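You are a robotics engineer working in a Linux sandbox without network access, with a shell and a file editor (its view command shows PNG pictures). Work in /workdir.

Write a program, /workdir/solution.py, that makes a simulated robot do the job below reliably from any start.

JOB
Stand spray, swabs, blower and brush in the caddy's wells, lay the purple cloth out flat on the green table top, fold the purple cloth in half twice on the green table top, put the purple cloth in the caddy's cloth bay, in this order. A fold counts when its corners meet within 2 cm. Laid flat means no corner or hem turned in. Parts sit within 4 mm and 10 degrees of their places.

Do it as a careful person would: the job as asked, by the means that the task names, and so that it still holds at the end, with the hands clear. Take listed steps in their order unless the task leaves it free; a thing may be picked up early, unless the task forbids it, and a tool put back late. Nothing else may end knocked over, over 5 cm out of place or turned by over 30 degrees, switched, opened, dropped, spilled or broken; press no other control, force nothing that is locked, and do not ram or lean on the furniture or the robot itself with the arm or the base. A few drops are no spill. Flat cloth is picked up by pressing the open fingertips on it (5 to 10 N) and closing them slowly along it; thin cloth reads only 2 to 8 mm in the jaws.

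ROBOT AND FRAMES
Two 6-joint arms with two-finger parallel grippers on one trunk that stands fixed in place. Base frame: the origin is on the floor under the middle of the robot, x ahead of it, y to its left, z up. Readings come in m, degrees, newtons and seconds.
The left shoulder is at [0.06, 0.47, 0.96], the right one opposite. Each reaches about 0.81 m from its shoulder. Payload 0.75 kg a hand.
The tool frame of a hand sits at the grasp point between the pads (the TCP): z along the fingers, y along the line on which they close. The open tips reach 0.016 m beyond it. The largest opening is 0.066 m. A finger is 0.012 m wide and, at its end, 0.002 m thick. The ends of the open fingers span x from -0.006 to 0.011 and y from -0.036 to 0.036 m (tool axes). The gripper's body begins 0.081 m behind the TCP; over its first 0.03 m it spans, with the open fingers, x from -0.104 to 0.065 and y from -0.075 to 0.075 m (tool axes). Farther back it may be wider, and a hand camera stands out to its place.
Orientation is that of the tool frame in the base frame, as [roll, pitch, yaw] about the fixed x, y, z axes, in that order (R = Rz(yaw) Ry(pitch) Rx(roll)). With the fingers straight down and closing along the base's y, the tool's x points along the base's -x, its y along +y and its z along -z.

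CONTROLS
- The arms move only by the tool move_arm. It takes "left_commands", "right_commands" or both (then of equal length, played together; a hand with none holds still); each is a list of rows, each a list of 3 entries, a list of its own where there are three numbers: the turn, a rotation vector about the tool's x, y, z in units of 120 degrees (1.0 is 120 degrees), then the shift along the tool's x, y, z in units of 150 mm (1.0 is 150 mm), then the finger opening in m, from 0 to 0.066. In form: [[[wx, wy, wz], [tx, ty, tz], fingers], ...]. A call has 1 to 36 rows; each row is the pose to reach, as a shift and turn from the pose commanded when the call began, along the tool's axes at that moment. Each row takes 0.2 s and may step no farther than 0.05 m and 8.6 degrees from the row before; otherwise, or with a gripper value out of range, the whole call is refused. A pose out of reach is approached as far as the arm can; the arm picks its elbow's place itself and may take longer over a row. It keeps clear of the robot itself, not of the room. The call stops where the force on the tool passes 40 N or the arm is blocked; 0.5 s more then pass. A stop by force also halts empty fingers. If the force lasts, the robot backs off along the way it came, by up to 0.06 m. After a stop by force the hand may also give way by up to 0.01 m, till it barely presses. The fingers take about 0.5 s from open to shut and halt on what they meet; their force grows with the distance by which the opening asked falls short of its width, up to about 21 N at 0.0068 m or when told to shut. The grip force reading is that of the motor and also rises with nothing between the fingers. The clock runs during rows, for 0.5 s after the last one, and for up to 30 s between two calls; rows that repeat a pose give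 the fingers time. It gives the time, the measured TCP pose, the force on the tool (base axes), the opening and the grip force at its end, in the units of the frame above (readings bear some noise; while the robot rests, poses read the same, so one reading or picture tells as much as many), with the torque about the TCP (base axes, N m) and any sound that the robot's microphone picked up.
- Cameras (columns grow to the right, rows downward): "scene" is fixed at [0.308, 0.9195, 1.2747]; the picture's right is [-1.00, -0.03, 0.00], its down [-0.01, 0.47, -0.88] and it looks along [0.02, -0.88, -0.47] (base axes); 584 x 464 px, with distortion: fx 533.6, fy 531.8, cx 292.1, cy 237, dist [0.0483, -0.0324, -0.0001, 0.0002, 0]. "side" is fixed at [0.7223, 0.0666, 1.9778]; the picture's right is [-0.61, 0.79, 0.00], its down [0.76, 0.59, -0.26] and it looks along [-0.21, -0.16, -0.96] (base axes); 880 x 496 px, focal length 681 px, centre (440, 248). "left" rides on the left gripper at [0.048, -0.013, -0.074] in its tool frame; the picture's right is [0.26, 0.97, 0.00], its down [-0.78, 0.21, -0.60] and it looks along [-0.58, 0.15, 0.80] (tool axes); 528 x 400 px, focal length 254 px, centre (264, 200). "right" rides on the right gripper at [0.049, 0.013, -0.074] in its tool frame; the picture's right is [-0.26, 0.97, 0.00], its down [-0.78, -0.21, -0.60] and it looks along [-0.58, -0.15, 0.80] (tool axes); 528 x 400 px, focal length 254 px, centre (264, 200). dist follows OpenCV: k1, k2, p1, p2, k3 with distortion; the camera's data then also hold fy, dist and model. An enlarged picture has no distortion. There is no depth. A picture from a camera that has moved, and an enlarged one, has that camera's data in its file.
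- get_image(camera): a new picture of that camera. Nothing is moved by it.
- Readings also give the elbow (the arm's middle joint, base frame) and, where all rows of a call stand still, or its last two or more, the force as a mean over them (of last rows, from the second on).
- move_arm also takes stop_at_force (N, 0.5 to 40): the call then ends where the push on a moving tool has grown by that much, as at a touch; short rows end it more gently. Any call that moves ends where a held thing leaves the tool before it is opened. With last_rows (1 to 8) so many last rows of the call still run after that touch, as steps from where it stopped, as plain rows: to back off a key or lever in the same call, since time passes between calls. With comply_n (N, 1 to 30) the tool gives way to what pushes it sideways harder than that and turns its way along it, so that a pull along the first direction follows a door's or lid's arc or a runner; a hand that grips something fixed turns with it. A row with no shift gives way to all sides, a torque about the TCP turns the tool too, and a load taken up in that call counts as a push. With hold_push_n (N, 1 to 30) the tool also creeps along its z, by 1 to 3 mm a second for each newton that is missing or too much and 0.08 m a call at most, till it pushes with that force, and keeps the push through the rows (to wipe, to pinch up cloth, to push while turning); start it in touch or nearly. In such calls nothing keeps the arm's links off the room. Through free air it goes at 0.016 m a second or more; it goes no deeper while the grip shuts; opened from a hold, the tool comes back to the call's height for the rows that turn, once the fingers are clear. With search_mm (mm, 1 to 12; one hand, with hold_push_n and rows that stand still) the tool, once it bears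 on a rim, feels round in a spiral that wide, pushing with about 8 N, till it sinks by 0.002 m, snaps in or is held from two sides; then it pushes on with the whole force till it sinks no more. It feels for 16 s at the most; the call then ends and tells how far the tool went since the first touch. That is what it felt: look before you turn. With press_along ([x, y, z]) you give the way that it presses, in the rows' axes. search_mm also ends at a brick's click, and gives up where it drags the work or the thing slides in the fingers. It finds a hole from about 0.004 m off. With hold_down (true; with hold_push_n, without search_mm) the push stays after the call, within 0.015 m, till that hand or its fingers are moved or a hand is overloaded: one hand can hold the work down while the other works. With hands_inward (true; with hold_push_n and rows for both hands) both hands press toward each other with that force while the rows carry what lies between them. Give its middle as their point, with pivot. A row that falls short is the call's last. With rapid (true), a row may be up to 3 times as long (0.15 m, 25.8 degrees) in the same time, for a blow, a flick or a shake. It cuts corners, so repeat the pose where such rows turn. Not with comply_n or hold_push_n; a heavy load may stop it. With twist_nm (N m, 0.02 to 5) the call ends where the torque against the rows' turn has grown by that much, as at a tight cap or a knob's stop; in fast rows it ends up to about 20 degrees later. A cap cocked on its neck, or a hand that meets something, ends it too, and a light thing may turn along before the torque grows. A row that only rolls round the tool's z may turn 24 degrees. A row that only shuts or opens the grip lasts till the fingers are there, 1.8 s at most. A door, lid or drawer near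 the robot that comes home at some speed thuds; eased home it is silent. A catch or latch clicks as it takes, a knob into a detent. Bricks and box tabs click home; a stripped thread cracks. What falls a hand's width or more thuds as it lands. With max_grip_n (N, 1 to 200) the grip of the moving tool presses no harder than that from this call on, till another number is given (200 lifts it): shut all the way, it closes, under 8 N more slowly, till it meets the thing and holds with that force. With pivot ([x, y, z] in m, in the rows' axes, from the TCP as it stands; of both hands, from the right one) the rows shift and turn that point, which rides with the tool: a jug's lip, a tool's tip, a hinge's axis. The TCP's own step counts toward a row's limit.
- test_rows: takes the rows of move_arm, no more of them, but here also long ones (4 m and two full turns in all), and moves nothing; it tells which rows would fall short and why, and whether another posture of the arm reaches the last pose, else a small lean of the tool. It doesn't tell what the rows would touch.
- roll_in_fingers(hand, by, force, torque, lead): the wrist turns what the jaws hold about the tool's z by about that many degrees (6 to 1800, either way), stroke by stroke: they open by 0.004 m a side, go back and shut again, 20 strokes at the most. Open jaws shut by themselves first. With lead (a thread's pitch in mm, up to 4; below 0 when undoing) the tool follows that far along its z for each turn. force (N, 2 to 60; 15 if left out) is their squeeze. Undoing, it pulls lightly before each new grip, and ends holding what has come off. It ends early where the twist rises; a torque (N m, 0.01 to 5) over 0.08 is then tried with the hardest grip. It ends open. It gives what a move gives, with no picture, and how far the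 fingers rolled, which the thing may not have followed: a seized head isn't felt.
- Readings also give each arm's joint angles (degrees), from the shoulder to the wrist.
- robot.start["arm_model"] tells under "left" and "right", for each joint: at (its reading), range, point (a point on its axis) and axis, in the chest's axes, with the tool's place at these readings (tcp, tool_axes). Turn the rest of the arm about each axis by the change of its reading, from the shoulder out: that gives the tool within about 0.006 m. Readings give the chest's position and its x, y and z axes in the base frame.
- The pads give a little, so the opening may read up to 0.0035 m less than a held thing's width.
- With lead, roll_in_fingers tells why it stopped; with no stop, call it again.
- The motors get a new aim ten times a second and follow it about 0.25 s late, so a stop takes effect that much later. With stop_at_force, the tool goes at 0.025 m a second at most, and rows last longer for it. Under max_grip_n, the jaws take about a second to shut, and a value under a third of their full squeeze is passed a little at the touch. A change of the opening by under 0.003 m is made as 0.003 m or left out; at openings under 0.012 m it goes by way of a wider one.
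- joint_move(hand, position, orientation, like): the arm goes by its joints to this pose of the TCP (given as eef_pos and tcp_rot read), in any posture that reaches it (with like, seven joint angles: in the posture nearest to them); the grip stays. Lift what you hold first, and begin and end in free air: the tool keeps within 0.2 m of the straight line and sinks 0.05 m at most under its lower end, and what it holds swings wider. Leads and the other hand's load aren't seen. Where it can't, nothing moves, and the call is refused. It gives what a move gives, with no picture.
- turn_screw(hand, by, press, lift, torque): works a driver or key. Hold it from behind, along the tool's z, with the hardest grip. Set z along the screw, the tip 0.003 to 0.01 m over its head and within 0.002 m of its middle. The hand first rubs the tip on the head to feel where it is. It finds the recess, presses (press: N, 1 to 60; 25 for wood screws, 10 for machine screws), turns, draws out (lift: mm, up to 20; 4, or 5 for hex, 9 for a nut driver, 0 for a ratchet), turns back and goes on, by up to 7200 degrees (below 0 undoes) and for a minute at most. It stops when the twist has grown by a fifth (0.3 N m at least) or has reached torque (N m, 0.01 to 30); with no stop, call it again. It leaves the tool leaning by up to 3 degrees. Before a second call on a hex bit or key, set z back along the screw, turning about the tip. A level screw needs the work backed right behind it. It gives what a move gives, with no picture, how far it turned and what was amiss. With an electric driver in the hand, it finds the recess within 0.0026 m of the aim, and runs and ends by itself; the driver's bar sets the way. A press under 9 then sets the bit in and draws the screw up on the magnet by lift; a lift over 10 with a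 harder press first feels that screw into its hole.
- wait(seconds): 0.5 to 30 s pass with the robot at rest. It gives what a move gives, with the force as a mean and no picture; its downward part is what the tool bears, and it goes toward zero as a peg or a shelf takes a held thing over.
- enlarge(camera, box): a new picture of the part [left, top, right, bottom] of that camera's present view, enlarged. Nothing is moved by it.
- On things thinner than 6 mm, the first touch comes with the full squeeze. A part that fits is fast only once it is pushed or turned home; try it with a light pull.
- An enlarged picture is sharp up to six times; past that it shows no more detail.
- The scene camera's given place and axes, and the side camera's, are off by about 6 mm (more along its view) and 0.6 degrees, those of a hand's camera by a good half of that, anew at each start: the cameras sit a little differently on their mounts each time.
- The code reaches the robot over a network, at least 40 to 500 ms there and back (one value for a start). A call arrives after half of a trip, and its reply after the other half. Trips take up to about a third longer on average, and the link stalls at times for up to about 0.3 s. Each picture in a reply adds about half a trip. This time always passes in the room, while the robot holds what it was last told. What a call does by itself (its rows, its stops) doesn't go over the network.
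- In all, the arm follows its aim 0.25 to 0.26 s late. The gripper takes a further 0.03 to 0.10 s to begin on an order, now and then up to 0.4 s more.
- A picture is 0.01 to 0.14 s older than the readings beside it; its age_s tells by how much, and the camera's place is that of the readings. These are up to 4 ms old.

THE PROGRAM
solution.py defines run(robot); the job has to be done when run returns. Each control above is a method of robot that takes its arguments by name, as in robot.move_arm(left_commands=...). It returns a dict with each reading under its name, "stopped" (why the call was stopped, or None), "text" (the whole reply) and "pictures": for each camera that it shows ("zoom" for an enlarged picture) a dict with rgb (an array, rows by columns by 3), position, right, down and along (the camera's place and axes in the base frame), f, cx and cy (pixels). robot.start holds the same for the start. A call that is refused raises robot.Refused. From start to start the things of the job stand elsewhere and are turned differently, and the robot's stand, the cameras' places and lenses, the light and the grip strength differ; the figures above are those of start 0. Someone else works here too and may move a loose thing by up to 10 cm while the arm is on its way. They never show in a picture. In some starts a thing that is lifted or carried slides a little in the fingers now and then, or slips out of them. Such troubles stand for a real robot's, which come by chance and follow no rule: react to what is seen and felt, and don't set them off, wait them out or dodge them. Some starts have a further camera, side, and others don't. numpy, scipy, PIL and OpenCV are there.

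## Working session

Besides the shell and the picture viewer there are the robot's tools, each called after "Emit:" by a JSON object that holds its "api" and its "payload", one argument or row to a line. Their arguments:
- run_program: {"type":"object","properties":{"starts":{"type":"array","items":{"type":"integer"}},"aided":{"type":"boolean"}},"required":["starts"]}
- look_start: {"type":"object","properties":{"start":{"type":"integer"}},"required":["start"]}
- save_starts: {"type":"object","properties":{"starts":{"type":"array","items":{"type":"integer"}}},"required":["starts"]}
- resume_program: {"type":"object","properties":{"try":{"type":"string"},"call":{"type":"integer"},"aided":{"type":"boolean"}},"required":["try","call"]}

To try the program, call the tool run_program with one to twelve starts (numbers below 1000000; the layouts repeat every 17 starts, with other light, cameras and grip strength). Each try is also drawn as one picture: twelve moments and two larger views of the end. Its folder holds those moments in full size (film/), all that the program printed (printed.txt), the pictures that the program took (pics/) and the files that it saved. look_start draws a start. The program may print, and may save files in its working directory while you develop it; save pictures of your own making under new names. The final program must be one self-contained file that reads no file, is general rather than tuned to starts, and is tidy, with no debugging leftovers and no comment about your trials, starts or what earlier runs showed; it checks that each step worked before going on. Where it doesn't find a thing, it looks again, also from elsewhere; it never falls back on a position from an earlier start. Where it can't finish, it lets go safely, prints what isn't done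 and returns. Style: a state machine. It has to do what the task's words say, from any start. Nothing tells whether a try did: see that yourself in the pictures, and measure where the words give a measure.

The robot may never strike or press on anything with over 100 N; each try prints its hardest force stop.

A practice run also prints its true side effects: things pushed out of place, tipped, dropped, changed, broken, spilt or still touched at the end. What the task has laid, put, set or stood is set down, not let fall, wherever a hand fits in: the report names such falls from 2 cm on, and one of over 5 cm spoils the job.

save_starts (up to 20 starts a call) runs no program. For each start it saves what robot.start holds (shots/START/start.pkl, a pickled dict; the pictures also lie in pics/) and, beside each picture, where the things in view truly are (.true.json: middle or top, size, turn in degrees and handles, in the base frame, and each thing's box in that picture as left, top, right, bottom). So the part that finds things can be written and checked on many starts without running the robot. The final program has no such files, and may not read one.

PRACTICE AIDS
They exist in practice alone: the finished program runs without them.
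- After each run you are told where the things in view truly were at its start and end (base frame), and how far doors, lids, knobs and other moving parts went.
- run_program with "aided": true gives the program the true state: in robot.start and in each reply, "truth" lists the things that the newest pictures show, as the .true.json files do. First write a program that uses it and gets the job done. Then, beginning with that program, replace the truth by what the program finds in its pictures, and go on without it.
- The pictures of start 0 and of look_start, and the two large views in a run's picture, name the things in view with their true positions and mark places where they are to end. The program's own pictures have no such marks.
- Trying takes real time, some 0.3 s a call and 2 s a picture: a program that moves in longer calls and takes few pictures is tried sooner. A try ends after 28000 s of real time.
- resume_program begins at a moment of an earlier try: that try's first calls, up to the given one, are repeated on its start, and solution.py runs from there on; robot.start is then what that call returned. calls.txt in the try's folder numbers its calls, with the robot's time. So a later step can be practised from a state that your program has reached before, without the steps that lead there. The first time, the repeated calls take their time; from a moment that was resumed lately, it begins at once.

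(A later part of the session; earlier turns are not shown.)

```bash
cd /workdir; ls; wc -l src/*.py; cat src/f_cloth.py
```

```text
build.py
dev
exp
pics
runs
shots
solution.py
src
start0
states
   459 src/a_core.py
   237 src/b_caddy.py
   277 src/b_things.py
   205 src/c_survey.py
   377 src/d_stock.py
   154 src/dev.py
   251 src/e_clothsight.py
   414 src/f_cloth.py
   249 src/g_spread.py
   173 src/h_fold.py
   215 src/z_job.py
  3011 total
# ------------------------------------------------------------------ handling the cloth

class ClothHands:
    """What the hands can do with cloth: look at it, pinch, drag, smooth and carry it."""

    GAP = 0.04      # the opening with which cloth is pinched
    PUSH = 8        # how hard the fingertips press on it
    LEANS = (0, 10, -10, 20, -20, 30, -30, 37, -35, 43)
    WAYS = np.array([unit(at(direction(a), z)) for a in range(0, 360, 15) for z in (-0.7, 0.0, 0.7)])

    def __init__(self, site):
        self.site, self.rig, self.arms = site, site.rig, site.arms
        self.seen = None        # the cloth's footprint at the last scan
        self.middle = None      # where it should be now

    # ---- looking

    def overhead(self, hand, target, aside, height):
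        """A pose from which the hand's camera looks down on the target between the open fingers."""
        arm = self.arms[hand]
        line = arm.mount.R @ unit([0, 0.2, 1])
        for h, ahead in itertools.product(np.arange(height, 0.2, -0.04), (0, 0.04, 0.08)):
            eye = at(target + aside * h + (ahead, 0), TABLE_Z + h)
            for yaw in (150, 120, 90, -90, -120, -150, 0):
                R = hand_axes(arm.bearing(eye) + yaw)
                R = swing(R @ line, at(target, TABLE_Z) - eye) @ R
                pose = Pose(eye - R @ arm.mount.p, R)
                if self.site.allows(hand, pose):
                    return pose
        return None

    def locate(self, hand):
        """A rough footprint from one picture: from over the cloth's last place, else from anywhere."""
        table = self.site.table
        centre = (table.low + table.high) / 2
        places = [centre + (0, dy) for dy in (-0.14, -0.32, 0.05, 0.25)]
        for place in places if self.middle is None else [self.middle] + places:
            for _ in range(3):
                pose = self.overhead(hand, place, np.array([-0.35, 0.0]), 0.5)
                if pose is None:
                    break
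                self.site.travel(hand, pose, opening=OPEN)
                rough = Footprint([self.site.look(hand)], place, 0.42, cell=0.003)
                if not rough.found:
                    break
                if norm(rough.middle - place) < 0.07:
                    return rough
                place = rough.middle
        raise Trouble("the cloth is not to be seen")

    def look_down(self, hand, target, aside, rim):
        """An enlarged picture of a rim of points from over a target, as a list that is empty if there is none."""
        pose = self.overhead(hand, target, aside, np.clip(2.2 * np.linalg.norm(rim - target, axis=1).max(), 0.36, 0.5))
        if pose is None:
            return []
        self.site.travel(hand, pose)
        return [self.site.look(hand, np.c_[rim, np.full(len(rim), CLOTH_Z)])]

    def scan(self, flat=False, hand="right", z=CLOTH_Z):
        """The cloth's footprint, from three sides; and from more if a part of it stayed hidden."""
        self.site.use(hand)
        cloth = self.locate(hand)
        rim = cloth.rim(0.025)
        views = [self.site.look(hand, np.c_[rim, np.full(len(rim), CLOTH_Z)])]
        for side in (300, 60):
            views += self.look_down(hand, cloth.middle, 0.27 * direction(side) - (0.06, 0), rim)
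        for more in (0.03, 0.05, None):
            area = cloth.middle, np.linalg.norm(rim - cloth.middle, axis=1).max() + 0.02
            cloth = Footprint(views, *area, z=z)
            if not cloth.found:
                raise Trouble("the cloth is not to be seen")
            if len(cloth.unseen) < 6 or more is None:
                break
            rim = cloth.rim(more)
            views += self.look_down(hand, (cloth.middle + 2 * cloth.unseen[len(cloth.unseen) // 2]) / 3, np.array([-0.2, 0]), rim)
        if flat or cloth.area > 0.6 * CLOTH_SIDE ** 2:
            cloth = Footprint(cloth.registered_views(), *area, z=z)
        DEV.scanned(self.site, cloth, views)  # DEV
        self.seen, self.middle = cloth, cloth.middle
        return cloth

    def make_sure(self, hand):
        """Checks that as much of the cloth's outline as the hand's camera shows is still where it was."""
        view = self.site.look(hand)
        rims = [np.c_[rim, np.full(len(rim), self.seen.z)] for rim in map(self.seen.rim, (-0.012, 0.014))]
        shown = np.min([view.sample(~view.hidden, rim[None]) for rim in rims], 0) > 0.99
        inner, outer = (view.sample(purpleness(view), rim[None]) > 0.5 for rim in rims)
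        bare = view.sample(is_green(view.rgb), rims[0][None]) > 0.5
        wrong = (shown & (bare & ~inner | outer)).sum()
        DEV.show("      sure", hand, wrong, shown.sum())  # DEV
        if wrong > 4 + 0.3 * shown.sum():
            raise Trouble("the cloth has been moved")

    # ---- poses

    def clear(self, pose, opening):
        """Whether the hand keeps off the caddy and the things, and its body off the table."""
        skin = hand_skin(opening)
        points, body = pose.point(skin), skin[:, 2] < -0.05
        solids = [self.site.caddy, *self.site.things.values()]
        return (points[body, 2].min() > TABLE_Z + 0.012 and all(solid.gap(points[body]) > 0.008 for solid in solids)
                and all(solid.gap(points) > 0.003 for solid in solids))

    def apart(self, *poses):
        """Whether the two hands, in these poses, keep off each other and off each other's forearm."""
        skins = [pose.point(hand_skin(self.GAP)) for pose in poses]
        if ((skins[1] @ self.WAYS.T).min(0) - (skins[0] @ self.WAYS.T).max(0)).max() < 0.012:
            return False
        for arm, pose, skin in zip(self.arms.values(), poses, skins[::-1]):
            q = arm.solve(pose)
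            joints = arm.chain(arm.q if q is None else q)[1]
            if np.linalg.norm(np.linspace(joints[2], joints[4], 12)[:, None] - skin, axis=2).min() < 0.06:
                return False
        return True

    def can_press(self, hand, places, axes, gap=GAP):
        """Whether both fingertips can be pressed on the table at all of these places."""
        poses = [tip_pose(at(place, TABLE_Z + 0.005), axes) for place in places]
        return all(self.site.table.inset(pose.tip + np.outer((-gap, gap), axes[:, 1]) / 2).min() > 0.008
                   and self.clear(pose, gap)
                   and self.site.allows(hand, pose.shifted(-0.013 * UP), pose.shifted(0.04 * UP), opening=gap, margin=1.5)
                   for pose in poses)

    def levels(self, hand, places, yaw, gap=GAP):
        """The axes of this yaw with which the hand can press on the places, the steepest first."""
        return (R for R in (hand_axes(yaw, lean) for lean in self.LEANS) if self.can_press(hand, places, R, gap))

    def level_like(self, hand, places, axes, gap=GAP):
        """The axes nearest to the given ones with which the hand can press on the places, or None."""
        yaw = lean_and_yaw(axes)[1]
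        options = [hand_axes(yaw + by, lean) for by in (-24, -12, 0, 12, 24) for lean in self.LEANS]
        options.sort(key=lambda R: norm(R[:, 2] - axes[:, 2]) ** 2 + 3 * norm(R[:, 1] - axes[:, 1]) ** 2)
        return next((R for R in options if self.can_press(hand, places, R, gap)), None)

    def aloft(self, hand, tip, axes):
        """The pose with the shut fingers at a point, leaning from these axes and raised no more than is needed."""
        arm = self.arms[hand]
        way = at(direction(arm.bearing(tip) - 90), 0)
        leaning = [turn(np.radians(lean) * way) @ axes for lean in sorted(range(-32, 81, 4), key=abs)]
        leaning = [R for R in leaning if R[2, 2] < -0.15]
        poses = (tip_pose(tip + by * UP, R) for by in np.arange(0, 0.06, 0.006) for R in leaning)
        pose = next((pose for pose in poses if arm.spans(pose) and self.clear(pose, 0.0)
                     and self.site.allows(hand, pose, opening=0.0, margin=1.5)), None)
        return pose or arm.drawn_in(tip_pose(tip + max(TABLE_Z + 0.12 - tip[2], 0) * UP, leaning[-1]))

    def both_aloft(self, tips, axes):
        way = at(direction(heading(tips[1] - tips[0]) - 90), 0)
        for tilt in np.radians(np.arange(0, 41, 5)):
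            poses = [self.aloft(hand, tip, turn(side * tilt * way) @ R)
                     for hand, tip, R, side in zip(HANDS, tips, axes, (1, -1))]
            if self.apart(*poses):
                break
        return poses

    def pinches(self, hand, corner, yaws):
        """Ways to pinch a corner, given yaws with their costs, the best first: (cost, pose on the table)."""
        for cost, yaw in sorted(yaws):
            x, y = direction(yaw), direction(yaw + 90)
            place = corner.tip + sum(hem * (0.005 + (self.GAP / 2 + 0.002) * abs(y @ hem) + 0.007 * abs(x @ hem))
                                     for hem in corner.hems)
            for R in itertools.islice(self.levels(hand, [place], yaw), 4):
                yield cost + (1 - R[2, 2] ** 2) * 2, tip_pose(at(place, TABLE_Z), R)

    # ---- one hand

    def giving(self, hand):
        """The way in which the arm gives when the table pushes its fingers up. Pressed against it, they do not slide."""
        reach = self.arms[hand].pose.tip - self.arms[hand].shoulder
        return unit(UP + at(unit(reach[:2]), 0) * min(1.25 * -reach[2] / norm(reach[:2]), 0.6))

    def bear(self, hand, rows, push):
        along = -self.giving(hand) @ self.arms[hand].aim.R
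        return self.rig.send({hand: rows}, hold_push_n=push, press_along=along.tolist())

    def pressing(self, hand, rows, push):
        """Plays rows of (level shift and turn, opening) while the fingertips press on the table."""
        start = self.arms[hand].aim
        for _ in range(4):
            start = Pose(at(start.p, self.arms[hand].aim.p[2]), start.R)
            stopped = self.bear(hand, [(tip_pose(start.tip + at(move, 0), spin(sum(move[2:])) @ start.R), opening)
                                       for move, opening in rows], push)
            if not stopped:
                return
            # Cloth that shifts under the fingertips can end the call as a lost load would.
            row = re.search(r"row (\d+).*left the tool", stopped)
            if row is None:
                break
            rows = rows[min(int(row[1]), len(rows)) - 1:]
        raise Trouble(f"the {hand} hand was stopped on the cloth ({stopped})")

    def approach(self, hand, pose, opening):
        """Brings the hand over a pose on the table."""
        if norm(self.rig.aimed(hand).tip - pose.tip - 0.05 * UP) > 0.003 or self.arms[hand].opening != opening:
            self.site.travel(hand, pose.shifted(0.05 * UP), opening=opening, height=TABLE_Z + 0.1)

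    def touch(self, hand, pose, opening, push, within=0.004):
        """Comes down on a pose on the table, anew if it would miss it along the jaws, and presses."""
        arm = self.arms[hand]
        self.approach(hand, pose, opening)
        low = pose.shifted((0.003 + 0.008 * norm(pose.R[:2, 2])) * UP + 0.004 * self.giving(hand))
        arm.aim = arm.read
        self.site.move(hand, low, step=0.02)
        for _ in range(3):
            miss = low.tip - arm.pose.tip
            if abs(miss @ pose.R[:, 1]) < within and norm(miss) < max(within, 0.005):
                break
            aimed = self.rig.aimed(hand)
            again = tip_pose(aimed.tip + miss, low.R @ arm.pose.R.T @ aimed.R)
            self.site.move(hand, arm.drawn_in(again.shifted(0.035 * UP)), again, step=0.02)
        self.pressing(hand, [((0, 0), opening)] * 6, push)

    def even_out(self, hands, least):
        """Rocks tilted, pressing hands toward level until their higher fingertips bear too, or the slope is the least."""
        arms = {hand: self.arms[hand] for hand in hands}
        sides = {hand: np.sign(arm.pose.R[2, 1]) for hand, arm in arms.items()}
        axes = {hand: sides[hand] * unit(np.cross(UP, arm.pose.R[:, 1])) for hand, arm in arms.items()}
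        torques = {hand: [] for hand in hands}
        for by in [0.012] + [0.005] * 20:
            self.rig.send({hand: [(tip_pose(arm.aim.tip, turn(by * axes[hand]) @ arm.aim.R), arm.opening)]
                           for hand, arm in arms.items()})
            for hand, arm in list(arms.items()):
                torques[hand].append(-arm.torque @ axes[hand])
                slope, bears = sides[hand] * arm.pose.R[2, 1], torques[hand][-1] > np.median(torques[hand]) + 3.3 * arm.opening
                if slope < least + 0.028 * bears:
                    DEV.show("      level", hand, "%.4f" % arm.pose.R[2, 1], np.round(torques[hand], 2))  # DEV
                    del arms[hand]
            if not arms:
                break

    def rise(self, by, *hands):
        ways = {}
        for hand in hands:
            arm = self.arms[hand]
            relieved = self.rig.aimed(hand).shifted((0.02 if arm.pressed else 0.0) * self.giving(hand))
            ways[hand] = [arm.drawn_in(relieved), arm.drawn_in(relieved.shifted(by * UP))]
        self.rig.follow(ways, 0.025)
        for arm in map(self.arms.get, hands):
            arm.aim = arm.read

    def hover(self, *hands):
        """Raises pressing hands until their fingertips are just clear of the cloth."""
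        starts = {hand: self.arms[hand].pose.tip for hand in hands}
        for by in [0.012] + [0.004] * 8:
            low = [hand for hand in hands if self.arms[hand].pose.tip[2] < starts[hand][2] + 0.0015]
            if not low:
                break
            self.rig.follow({hand: [self.rig.aimed(hand).shifted(by * self.giving(hand))] for hand in low})

    def holds(self, hand):
        return self.arms[hand].opening == 0 and self.arms[hand].width > 0.0012

    def pinch(self, hand, pose, inward):
        """Pinches up the cloth at a pose on the table; if that fails, a little farther in."""
        for deeper in (0.0, 0.004, 0.012):
            self.touch(hand, pose.shifted(at(deeper * inward, 0)), self.GAP, self.PUSH)
            self.pressing(hand, [((0, 0), opening) for opening in np.linspace(self.GAP, 0, 4)[1:]], self.PUSH)
            self.rise(0.02, hand)
            DEV.show("   pinch", hand, pose.tip[:2].round(3), "yaw %.0f lean %.0f" % (lean_and_yaw(pose.R)[1], np.degrees(norm(lean_and_yaw(pose.R)[0]))), self.arms[hand].width)  # DEV
            if self.holds(hand):
                return
        raise Trouble(f"the {hand} hand got no hold of the cloth")

    def unpinch(self, hand, outward):
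        """Lets go while pressing, which spreads the pleat again. Only the outer jaw moves."""
        jaw = self.arms[hand].pose.R[:2, 1]
        away = jaw * np.sign(jaw @ outward) / 2 + 0.1 * outward
        self.pressing(hand, [((0, 0), 0.0)] * 6, 6)
        self.pressing(hand, [(away * w, w) for w in np.r_[np.linspace(0.014, self.GAP + 0.006, 4), self.GAP + 0.006]], 6)

    def release(self, *hands):
        """Opens shut fingers just a little, so that they push no cloth aside, and raises them."""
        shut = [hand for hand in hands if self.arms[hand].opening < 0.02]
        if shut:
            self.rig.set_fingers(dict.fromkeys(shut, 0.02), rows=2)
        self.rise(0.08, *hands)

    def pressable(self, places, yaws, gap, turning=0):
        """A hand that can press on these places, turning on the way to the last, and its axes; or None."""
        for hand in HANDS[::-1]:
            for yaw in sorted(yaws, key=lambda yaw: abs(wrap(yaw + turning / 2 - self.arms[hand].bearing(places[0])))):
                for R in self.levels(hand, places[:1], yaw, gap):
                    if self.can_press(hand, places[-1:], spin(turning) @ R, gap):
                        return hand, R
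        return None

    def slide(self, hand, by, turning=0):
        """Slides and turns the cloth on which the hand presses, and lifts the hand."""
        arm = self.arms[hand]
        goal = arm.pose.tip[:2] + by
        for angle in turning, 0:
            rest = goal - arm.pose.tip[:2]
            count = min(int(max(norm(rest) / 0.012, abs(angle) / 4)) + 1, 36)
            if norm(rest) > 0.004 or angle:
                self.pressing(hand, [(np.r_[rest, angle] * (i + 1) / count, arm.opening) for i in range(count)], 3)
        self.rise(0.04, hand)

    def drag(self, start, by, turning=0):
        """Presses on a spot of the cloth and slides it over the table, as far as one hand gets."""
        for share in (1, 0.7, 0.4):
            found = self.pressable([start, start + share * by], range(0, 360, 30), self.GAP, share * turning)
            if found:
                self.site.use(found[0])
                self.touch(found[0], tip_pose(at(start, TABLE_Z), found[1]), self.GAP, 3, within=0.01)
                self.slide(found[0], share * by, share * turning)
                self.middle = self.middle + share * by
                return
        raise Trouble("no hand gets to that part of the cloth")

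    def smooth(self, place, outward):
        """One fingertip pins the cloth at a place while the other sweeps outward just over it. Returns whether it could."""
        for way in heading(outward) + np.array([0, 20, -20, 40, -40]):
            out = direction(way)
            found = self.pressable([place + OPEN / 2 * out], (way + 90, way - 90), OPEN)
            if found and self.can_press(found[0], [place], found[1], 0.0):
                hand, R = found[0], turn(np.radians(3) * np.cross(at(out, 0), UP)) @ found[1]
                self.site.use(hand)
                self.touch(hand, tip_pose(at(place, TABLE_Z), R), 0.0, 4)
                self.pressing(hand, [(out * w / 2, w) for w in np.r_[np.linspace(0, OPEN, 9)[1:], OPEN]], 4)
                self.rise(0.04, hand)
                return True
        return False

    # ---- both hands

    def together(self, pairs, step=0.03, **options):
        """Takes both hands, with the cloth, through pairs of poses."""
        stopped = self.rig.follow({hand: [pair[i] for pair in pairs] for i, hand in enumerate(HANDS)}, step, **options)
        if stopped or not all(map(self.holds, HANDS)):
            raise Trouble(f"the cloth was not carried to the end ({stopped or 'it slipped out'})")

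    def make_way(self):
        """Takes the right hand to where it waits for the left one to take hold."""
        tip = at((self.site.table.low[0] + 0.13, self.site.caddy.pose.p[1] - 0.55), TABLE_Z + 0.25)
        self.site.travel("right", self.aloft("right", tip, hand_axes(0)))

    def part(self):
        """Takes the hands a little way from each other, and up."""
        away = at(unit((self.arms["left"].pose.tip - self.arms["right"].pose.tip)[:2]), 0)
        self.rig.follow({hand: [self.arms[hand].drawn_in(self.rig.aimed(hand).shifted(by * away + 0.02 * UP))]
                         for hand, by in zip(HANDS, (0.02, -0.07))}, 0.02)

    def gather(self, hands, width, still, push):
        """Narrows pressing hands to a width. Where `still` gives a way, their jaws on that side stay in place."""
        arms = {hand: self.arms[hand] for hand in hands}
        for _ in range(4):
            count = round((max(arm.opening for arm in arms.values()) - width) / 0.005)
            rows = {hand: [(arm.aim.shifted(at(still, 0) * (arm.opening - w) / 2), w)
                           for w in np.linspace(arm.opening, width, max(count, 0) + 1)[1:]] for hand, arm in arms.items()}
            if count < 1 or not self.rig.send(rows):
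                return
            DEV.show("        cut short at", [a.width for a in self.arms.values()], [a.force for a in self.arms.values()])  # DEV
            for hand, arm in arms.items():
                self.pressing(hand, [((0, 0), max(arm.width, width))] * 6, push)

    def shut(self, hands):
        """Shuts hands slowly. Returns those in which the cloth has wedged crosswise instead of folding."""
        for width, rows in ((0.007, 3), (0.003, 1), (0.0, 1)):
            self.rig.set_fingers(dict.fromkeys(hands, width), rows)
        DEV.moved(self, "shut"); DEV.snap("ridge")  # DEV
        return [hand for hand in hands if self.arms[hand].width > 0.0055]

    def raise_ridge(self, poses, gap, still, doubled):
        """Presses hands on their poses, gathers the cloth, and shuts them.

        They shut just clear of the table; but on a doubled cloth still pressing, or the lower layer would drop out.
        """
        push, width, slope = (6, 0.017, 0.025) if norm(still) else (self.PUSH, 0.015, -0.015)
        for hand, pose in poses.items():
            self.touch(hand, pose, gap, push, within=0.0015)
        self.even_out(poses, slope)
        DEV.show("   ridge", *[(((self.arms[h].pose.tip - p.tip) * 1e3).round(1), "yaw %.0f lean %.0f slope %.3f" % (lean_and_yaw(p.R)[1], np.degrees(norm(lean_and_yaw(p.R)[0])), self.arms[h].pose.R[2, 1]), self.arms[h].force) for h, p in poses.items()]); DEV.moved(self, None)  # DEV
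        self.gather(poses, width, still, push)
        DEV.moved(self, "gathered")  # DEV
        if not doubled:
            self.hover(*poses)
        return self.shut(poses)

    def pinch_ridge(self, poses, gap, still=(0, 0), doubled=False):
        """Both hands pinch at once, which raises a straight ridge between them."""
        self.make_way()
        self.approach("left", poses[0], gap)
        self.make_sure("left")
        poses = dict(zip(HANDS, poses))
        wedged = self.raise_ridge(poses, gap, still, doubled)
        if len(wedged) == 1:    # lifted by the other hand, the ridge sharpens
            DEV.show("   !! wedged 1", wedged)  # DEV
            other = HANDS[wedged[0] == "left"]
            self.rig.set_fingers({wedged[0]: 0.017}, rows=2)
            self.rig.go(other, self.rig.aimed(other).shifted(0.012 * UP), step=0.006)
            wedged = self.shut(wedged)
        if wedged:              # a wider bite on one side makes it fold elsewhere
            DEV.show("   !! wedged 2", wedged)  # DEV
            self.release(*wedged)
            wider = {hand: poses[hand].shifted(0.007 * at(still if norm(still) else poses[hand].R[:, 1], 0)) for hand in wedged}
            wedged = self.raise_ridge(wider, gap + 0.014, still, doubled)
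        self.rise(0.02, *HANDS)
        if wedged or not all(map(self.holds, HANDS)):
            raise Trouble("a hand got no proper hold of the cloth")

    def span(self):
        return norm(self.arms["left"].pose.tip - self.arms["right"].pose.tip)

    def stretch(self):
        """Draws the right hand away from the left until the cloth between them is taut. Returns their distance."""
        arm = self.arms["right"]
        for _ in range(7):
            was, away = self.span(), unit(arm.pose.tip - self.arms["left"].pose.tip)
            self.rig.send({"right": [(arm.aim, 0.0)] * 14}, hold_push_n=2, press_along=(away @ arm.aim.R).tolist())
            if self.span() < was + 0.02:
                break
        DEV.show("   stretch %.3f %.3f" % (was, self.span()))  # DEV
        for arm in self.arms.values():
            arm.aim = arm.read
        return self.span()
```

```bash
cd /workdir; cat src/h_fold.py
```

```text
# ------------------------------------------------------------------ folding the cloth

class Folder:
    """Folds the cloth: lifts it by its middle line, so that the halves hang alike, and draws it onto the table."""

    RIDGE = 0.038       # the opening with which a ridge is pinched up
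    AROUND = 0.05       # the opening with which the closed edge is taken
    BITE = 0.034        # how far within that edge the inner fingertip starts
    HIGH = 0.17         # how high the hands hold a hanging half
    DESCENT = ((0.18, 0.16), (0.15, 0.125), (0.1, 0.08), (0.04, 0.035), (0.0, 0.014))   # way left, and height
    INTO_BAY = ((0, 0.175), (0, 0.145), (0.25, 0.122), (0.53, 0.09), (0.78, 0.055), (1, 0.02))   # way done, and height

    def __init__(self, spreader):
        self.spreader, self.hands, self.site, self.arms = spreader, spreader.hands, spreader.site, spreader.arms

    # ---- where to take hold

    def grips(self, places, turning=0):
        """For each hand a pose on the table, with the jaws across the line between the places and a little tilted; or None."""
        line, choices = heading(places[1] - places[0]), []
        for hand, place in zip(HANDS, places):
            wrists = {yaw: wrap(yaw - self.arms[hand].bearing(place)) for yaw in (line, line + 180)}
            options = [((wrist / 300) ** 2 + (lean / 60) ** 2, turn(at(0.033 * direction(line), 0)) @ hand_axes(yaw, lean))
                       for yaw, wrist in wrists.items() if max(abs(wrist), abs(wrist + turning)) < 145
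                       for lean in self.hands.LEANS]
            choices.append([(cost, tip_pose(at(place, TABLE_Z), R)) for cost, R in options
                            if self.hands.can_press(hand, [place], R, self.RIDGE)])
            if not choices[-1]:
                return None
        return self.best_pair(choices)

    def best_pair(self, choices):
        """Of each hand's choices of (cost, pose), the cheapest two that keep the hands apart; or None."""
        pairs = sorted(itertools.product(*choices), key=lambda pair: pair[0][0] + pair[1][0])
        return next(((a, b) for (_, a), (_, b) in pairs
                     if self.hands.apart(a, b) and self.hands.apart(a, b.shifted(0.04 * UP))), None)

    @staticmethod
    def across(sheet, side, insets):
        """Two places on the line from the middle of a side to the middle of the opposite one."""
        a, b = sheet.on_side(side), sheet.on_side(side + 2)
        return np.array([a + insets[0] * unit(b - a), b + insets[1] * unit(a - b)])

    def first_grips(self, sheet, shift=0):
        for side in sheet.side_facing(direction(100)), sheet.side_facing(direction(190)):
            places = self.across(sheet, side, (0.016, 0.016)) + shift
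            poses = self.grips(places, wrap(-heading(places[1] - places[0])))
            if poses:
                return poses
        return None

    def second_grips(self, sheet, shift=0):
        return self.grips(self.across(sheet, sheet.side_facing(direction(90)), (0.02, 0.024)) + shift)

    def around(self, hand, point, inward):
        """Poses with one fingertip on the table beyond a point of an edge, and the other on the layers."""
        place = point + (self.BITE - self.AROUND / 2) * inward
        tilt = turn(0.08 * np.cross(at(inward, 0), UP))
        for yaw, lean in itertools.product(heading(inward) + np.array([90, -90]), self.hands.LEANS):
            R, wrist = tilt @ hand_axes(yaw, lean), wrap(yaw - self.arms[hand].bearing(place))
            if abs(wrist) < 145 and self.hands.can_press(hand, [place], R, self.AROUND):
                # The hands lean apart already, as they must in the bay.
                leaning = R[1, 2] - (0.6 if hand == "right" else -0.3)
                yield (wrist / 300) ** 2 + 4 * leaning ** 2, tip_pose(at(place, TABLE_Z), R)

    def last_grips(self, sheet, shift=0):
        """For each hand a pose around the near edge, the closed one; or None."""
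        side = sheet.side_facing(direction(180))
        a, b = sheet.on_side(side, 0.13) + shift, sheet.on_side(side, 0.87) + shift
        return self.best_pair([list(self.around(hand, point, direction(heading(b - a) + 90)))
                               for hand, point in zip(HANDS, (a, b))])

    def slide_for(self, sheet, grips):
        """The slide that brings the grips within reach; it takes the cloth over the table's edge only if it must."""
        spreader = self.spreader
        for overhang, gap in itertools.product((-0.04, -0.03, -0.06, -0.09, -0.13, -0.01, 0.01, 0.025, 0.045), (0.026, 0.016, 0.04)):
            x = max(spreader.edge - overhang, Site.STAND_X + 0.03) - sheet.outline[:, 0].min()
            beside = sheet.outline[:, 0] + x > self.site.caddy.pose.p[0] - Caddy.HALF[0] - 0.015
            by = np.array([x, spreader.wall - gap - sheet.outline[beside, 1].max()])
            if all(grips(sheet, by + slack) for slack in ((0, 0), (0.004, -0.004), (0, 0.003))):
                return by
        raise Trouble("the hands cannot both get to the cloth")

    def within_reach(self, sheet, grips):
        """The poses in which to take hold, after sliding the cloth nearer if need be."""
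        for _ in range(3):
            poses = grips(sheet)
            if poses:
                return poses
            by = self.slide_for(sheet, grips)
            ahead = min(0.4 * ((sheet.outline - sheet.middle) @ unit(by)).max(), 0.06)
            self.hands.drag(sheet.middle + ahead * unit(by), by)
            cloth = self.hands.scan(flat=True)
            was, sheet = sheet, sheet.moved_onto(cloth, by, self.spreader.edge)
            DEV.show("   nearer", by, "misfit %.4f" % sheet.misfit); DEV.sheet(self.site, Sheet(cloth))  # DEV
            if sheet.misfit > 0.008:
                break
            if cloth.outline[:, 0].min() > self.spreader.edge and abs(cloth.area / was.area - 1) < 0.03:
                sheet = Sheet(cloth)
        raise Trouble("the cloth could not be slid within reach")

    # ---- drawing it down

    def carry(self, marks, most=45, tilt=(0, 0)):
        """Takes what both hands hold through marks of (the left hand's place, the heading of their line, height).

        They tilt by so many degrees about x and y; the part about y fades as they come down.
        """
        a, b = (self.arms[hand].pose.tip[:2] for hand in HANDS)
        axes, span = [steeper(self.arms[hand].pose.R, most) for hand in HANDS], norm(b - a) + 0.004
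        way = []
        for place, line, height in [(a, heading(b - a), 0.08), (a, heading(b - a), self.HIGH)] + marks:
            tilted = turn(np.radians((tilt[0], tilt[1] * min(height / 0.09, 1), 0))) @ spin(line - heading(b - a))
            way.append(self.hands.both_aloft([at(place + aside * direction(line), TABLE_Z + height) for aside in (0, span)],
                                             [tilted @ R for R in axes]))
        DEV.way(self, way)  # DEV
        self.hands.together(way[:2])
        DEV.close(self, "up"); DEV.show("   widths", [a.width for a in self.arms.values()])  # DEV
        self.hands.together(way[2:3], rest=8)
        DEV.mid(self, way)  # DEV
        self.hands.together(way[3:], step=0.02)
        DEV.close(self, "down")  # DEV
        self.hands.release(*HANDS)

    # ---- the steps

    def fold_once(self, sheet):
        """Leaves a strip that runs away from the robot, its closed edge toward the caddy."""
        hands = self.hands
        hands.pinch_ridge(self.within_reach(sheet, self.first_grips), self.RIDGE)
        a, b = (self.arms[hand].pose.tip[:2] for hand in HANDS)
        goal = np.array([max(self.spreader.edge, Site.STAND_X + 0.07) + 0.03, self.spreader.lane])
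        start, line = goal - (0, self.DESCENT[0][0]), heading(b - a)
        self.carry([(a + share * (start - a), line * (1 - share), self.HIGH) for share in (0.25, 0.5, 0.75, 1)]
                   + [(goal - (0, left), 0, height) for left, height in self.DESCENT], most=10)
        hands.middle = goal + (0.14, -0.06)

    def fold_again(self, sheet):
        """Leaves a square with its newly closed edge toward the robot."""
        hands = self.hands
        hands.pinch_ridge(self.within_reach(sheet, self.second_grips), self.RIDGE, doubled=True)
        goal = np.array([max(self.spreader.edge, Site.STAND_X + 0.09) + 0.068, self.spreader.lane])
        self.carry([(goal + (left, 0), -90, height) for left, height in self.DESCENT])
        hands.middle = goal + (0.05, -0.055)

    def stow(self, sheet):
        """Takes the folded cloth by its closed edge, sets its open edge down in the bay and lays it back from there."""
        hands, caddy = self.hands, self.site.caddy
        poses = self.within_reach(sheet, self.last_grips)
        hands.pinch_ridge(poses, self.AROUND, still=direction(heading(poses[1].tip - poses[0].tip) + 90))
        aside = Caddy.BAY[1] - 0.006 + np.array([0.5, -0.5]) * hands.span()
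        # Tilted, the hands keep off the wells, and all layers point away from the way that they are drawn.
        tilt, near = (8, -25), -0.068
        axes = turn(np.radians((*tilt, 0))) @ self.arms["right"].pose.R
        far = next((x for x in (0.11, 0.1, 0.09, 0.08)
                    if hands.aloft("right", caddy.pose.point([x, aside[1], 0.135]), axes).R[2, 2] < -0.6), 0.07)
        self.carry([(caddy.pose.point([far + share * (near - far), aside[0], 0])[:2], np.degrees(caddy.place[2]) - 90, height)
                    for share, height in self.INTO_BAY], tilt=tilt)
        hands.middle = caddy.pose.point([*Caddy.BAY, 0])[:2]

    def fetch(self, cloth):
        """Takes the cloth out of the bay again and puts it on the table."""
        place = cloth.inside(self.site.caddy.pose.point([*Caddy.BAY, 0])[:2], 0.025)
        poses = (tip_pose(at(place, TABLE_Z + Caddy.FLOOR_Z), hand_axes(yaw, lean))
                 for lean in self.hands.LEANS for yaw in (-45, -70, -20))
        pose = next((pose for pose in poses if self.site.allows("left", pose.shifted(-0.013 * UP), pose.shifted(0.04 * UP))
                     and self.hands.clear(pose.shifted(0.008 * UP), self.hands.GAP)), None)
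        if pose is None:
            raise GiveUp("the cloth cannot be taken out of the caddy")
        self.site.use("left")
        self.hands.pinch("left", pose, direction(180))
        self.hands.rise(0.1, "left")
        self.spreader.put_down()
```

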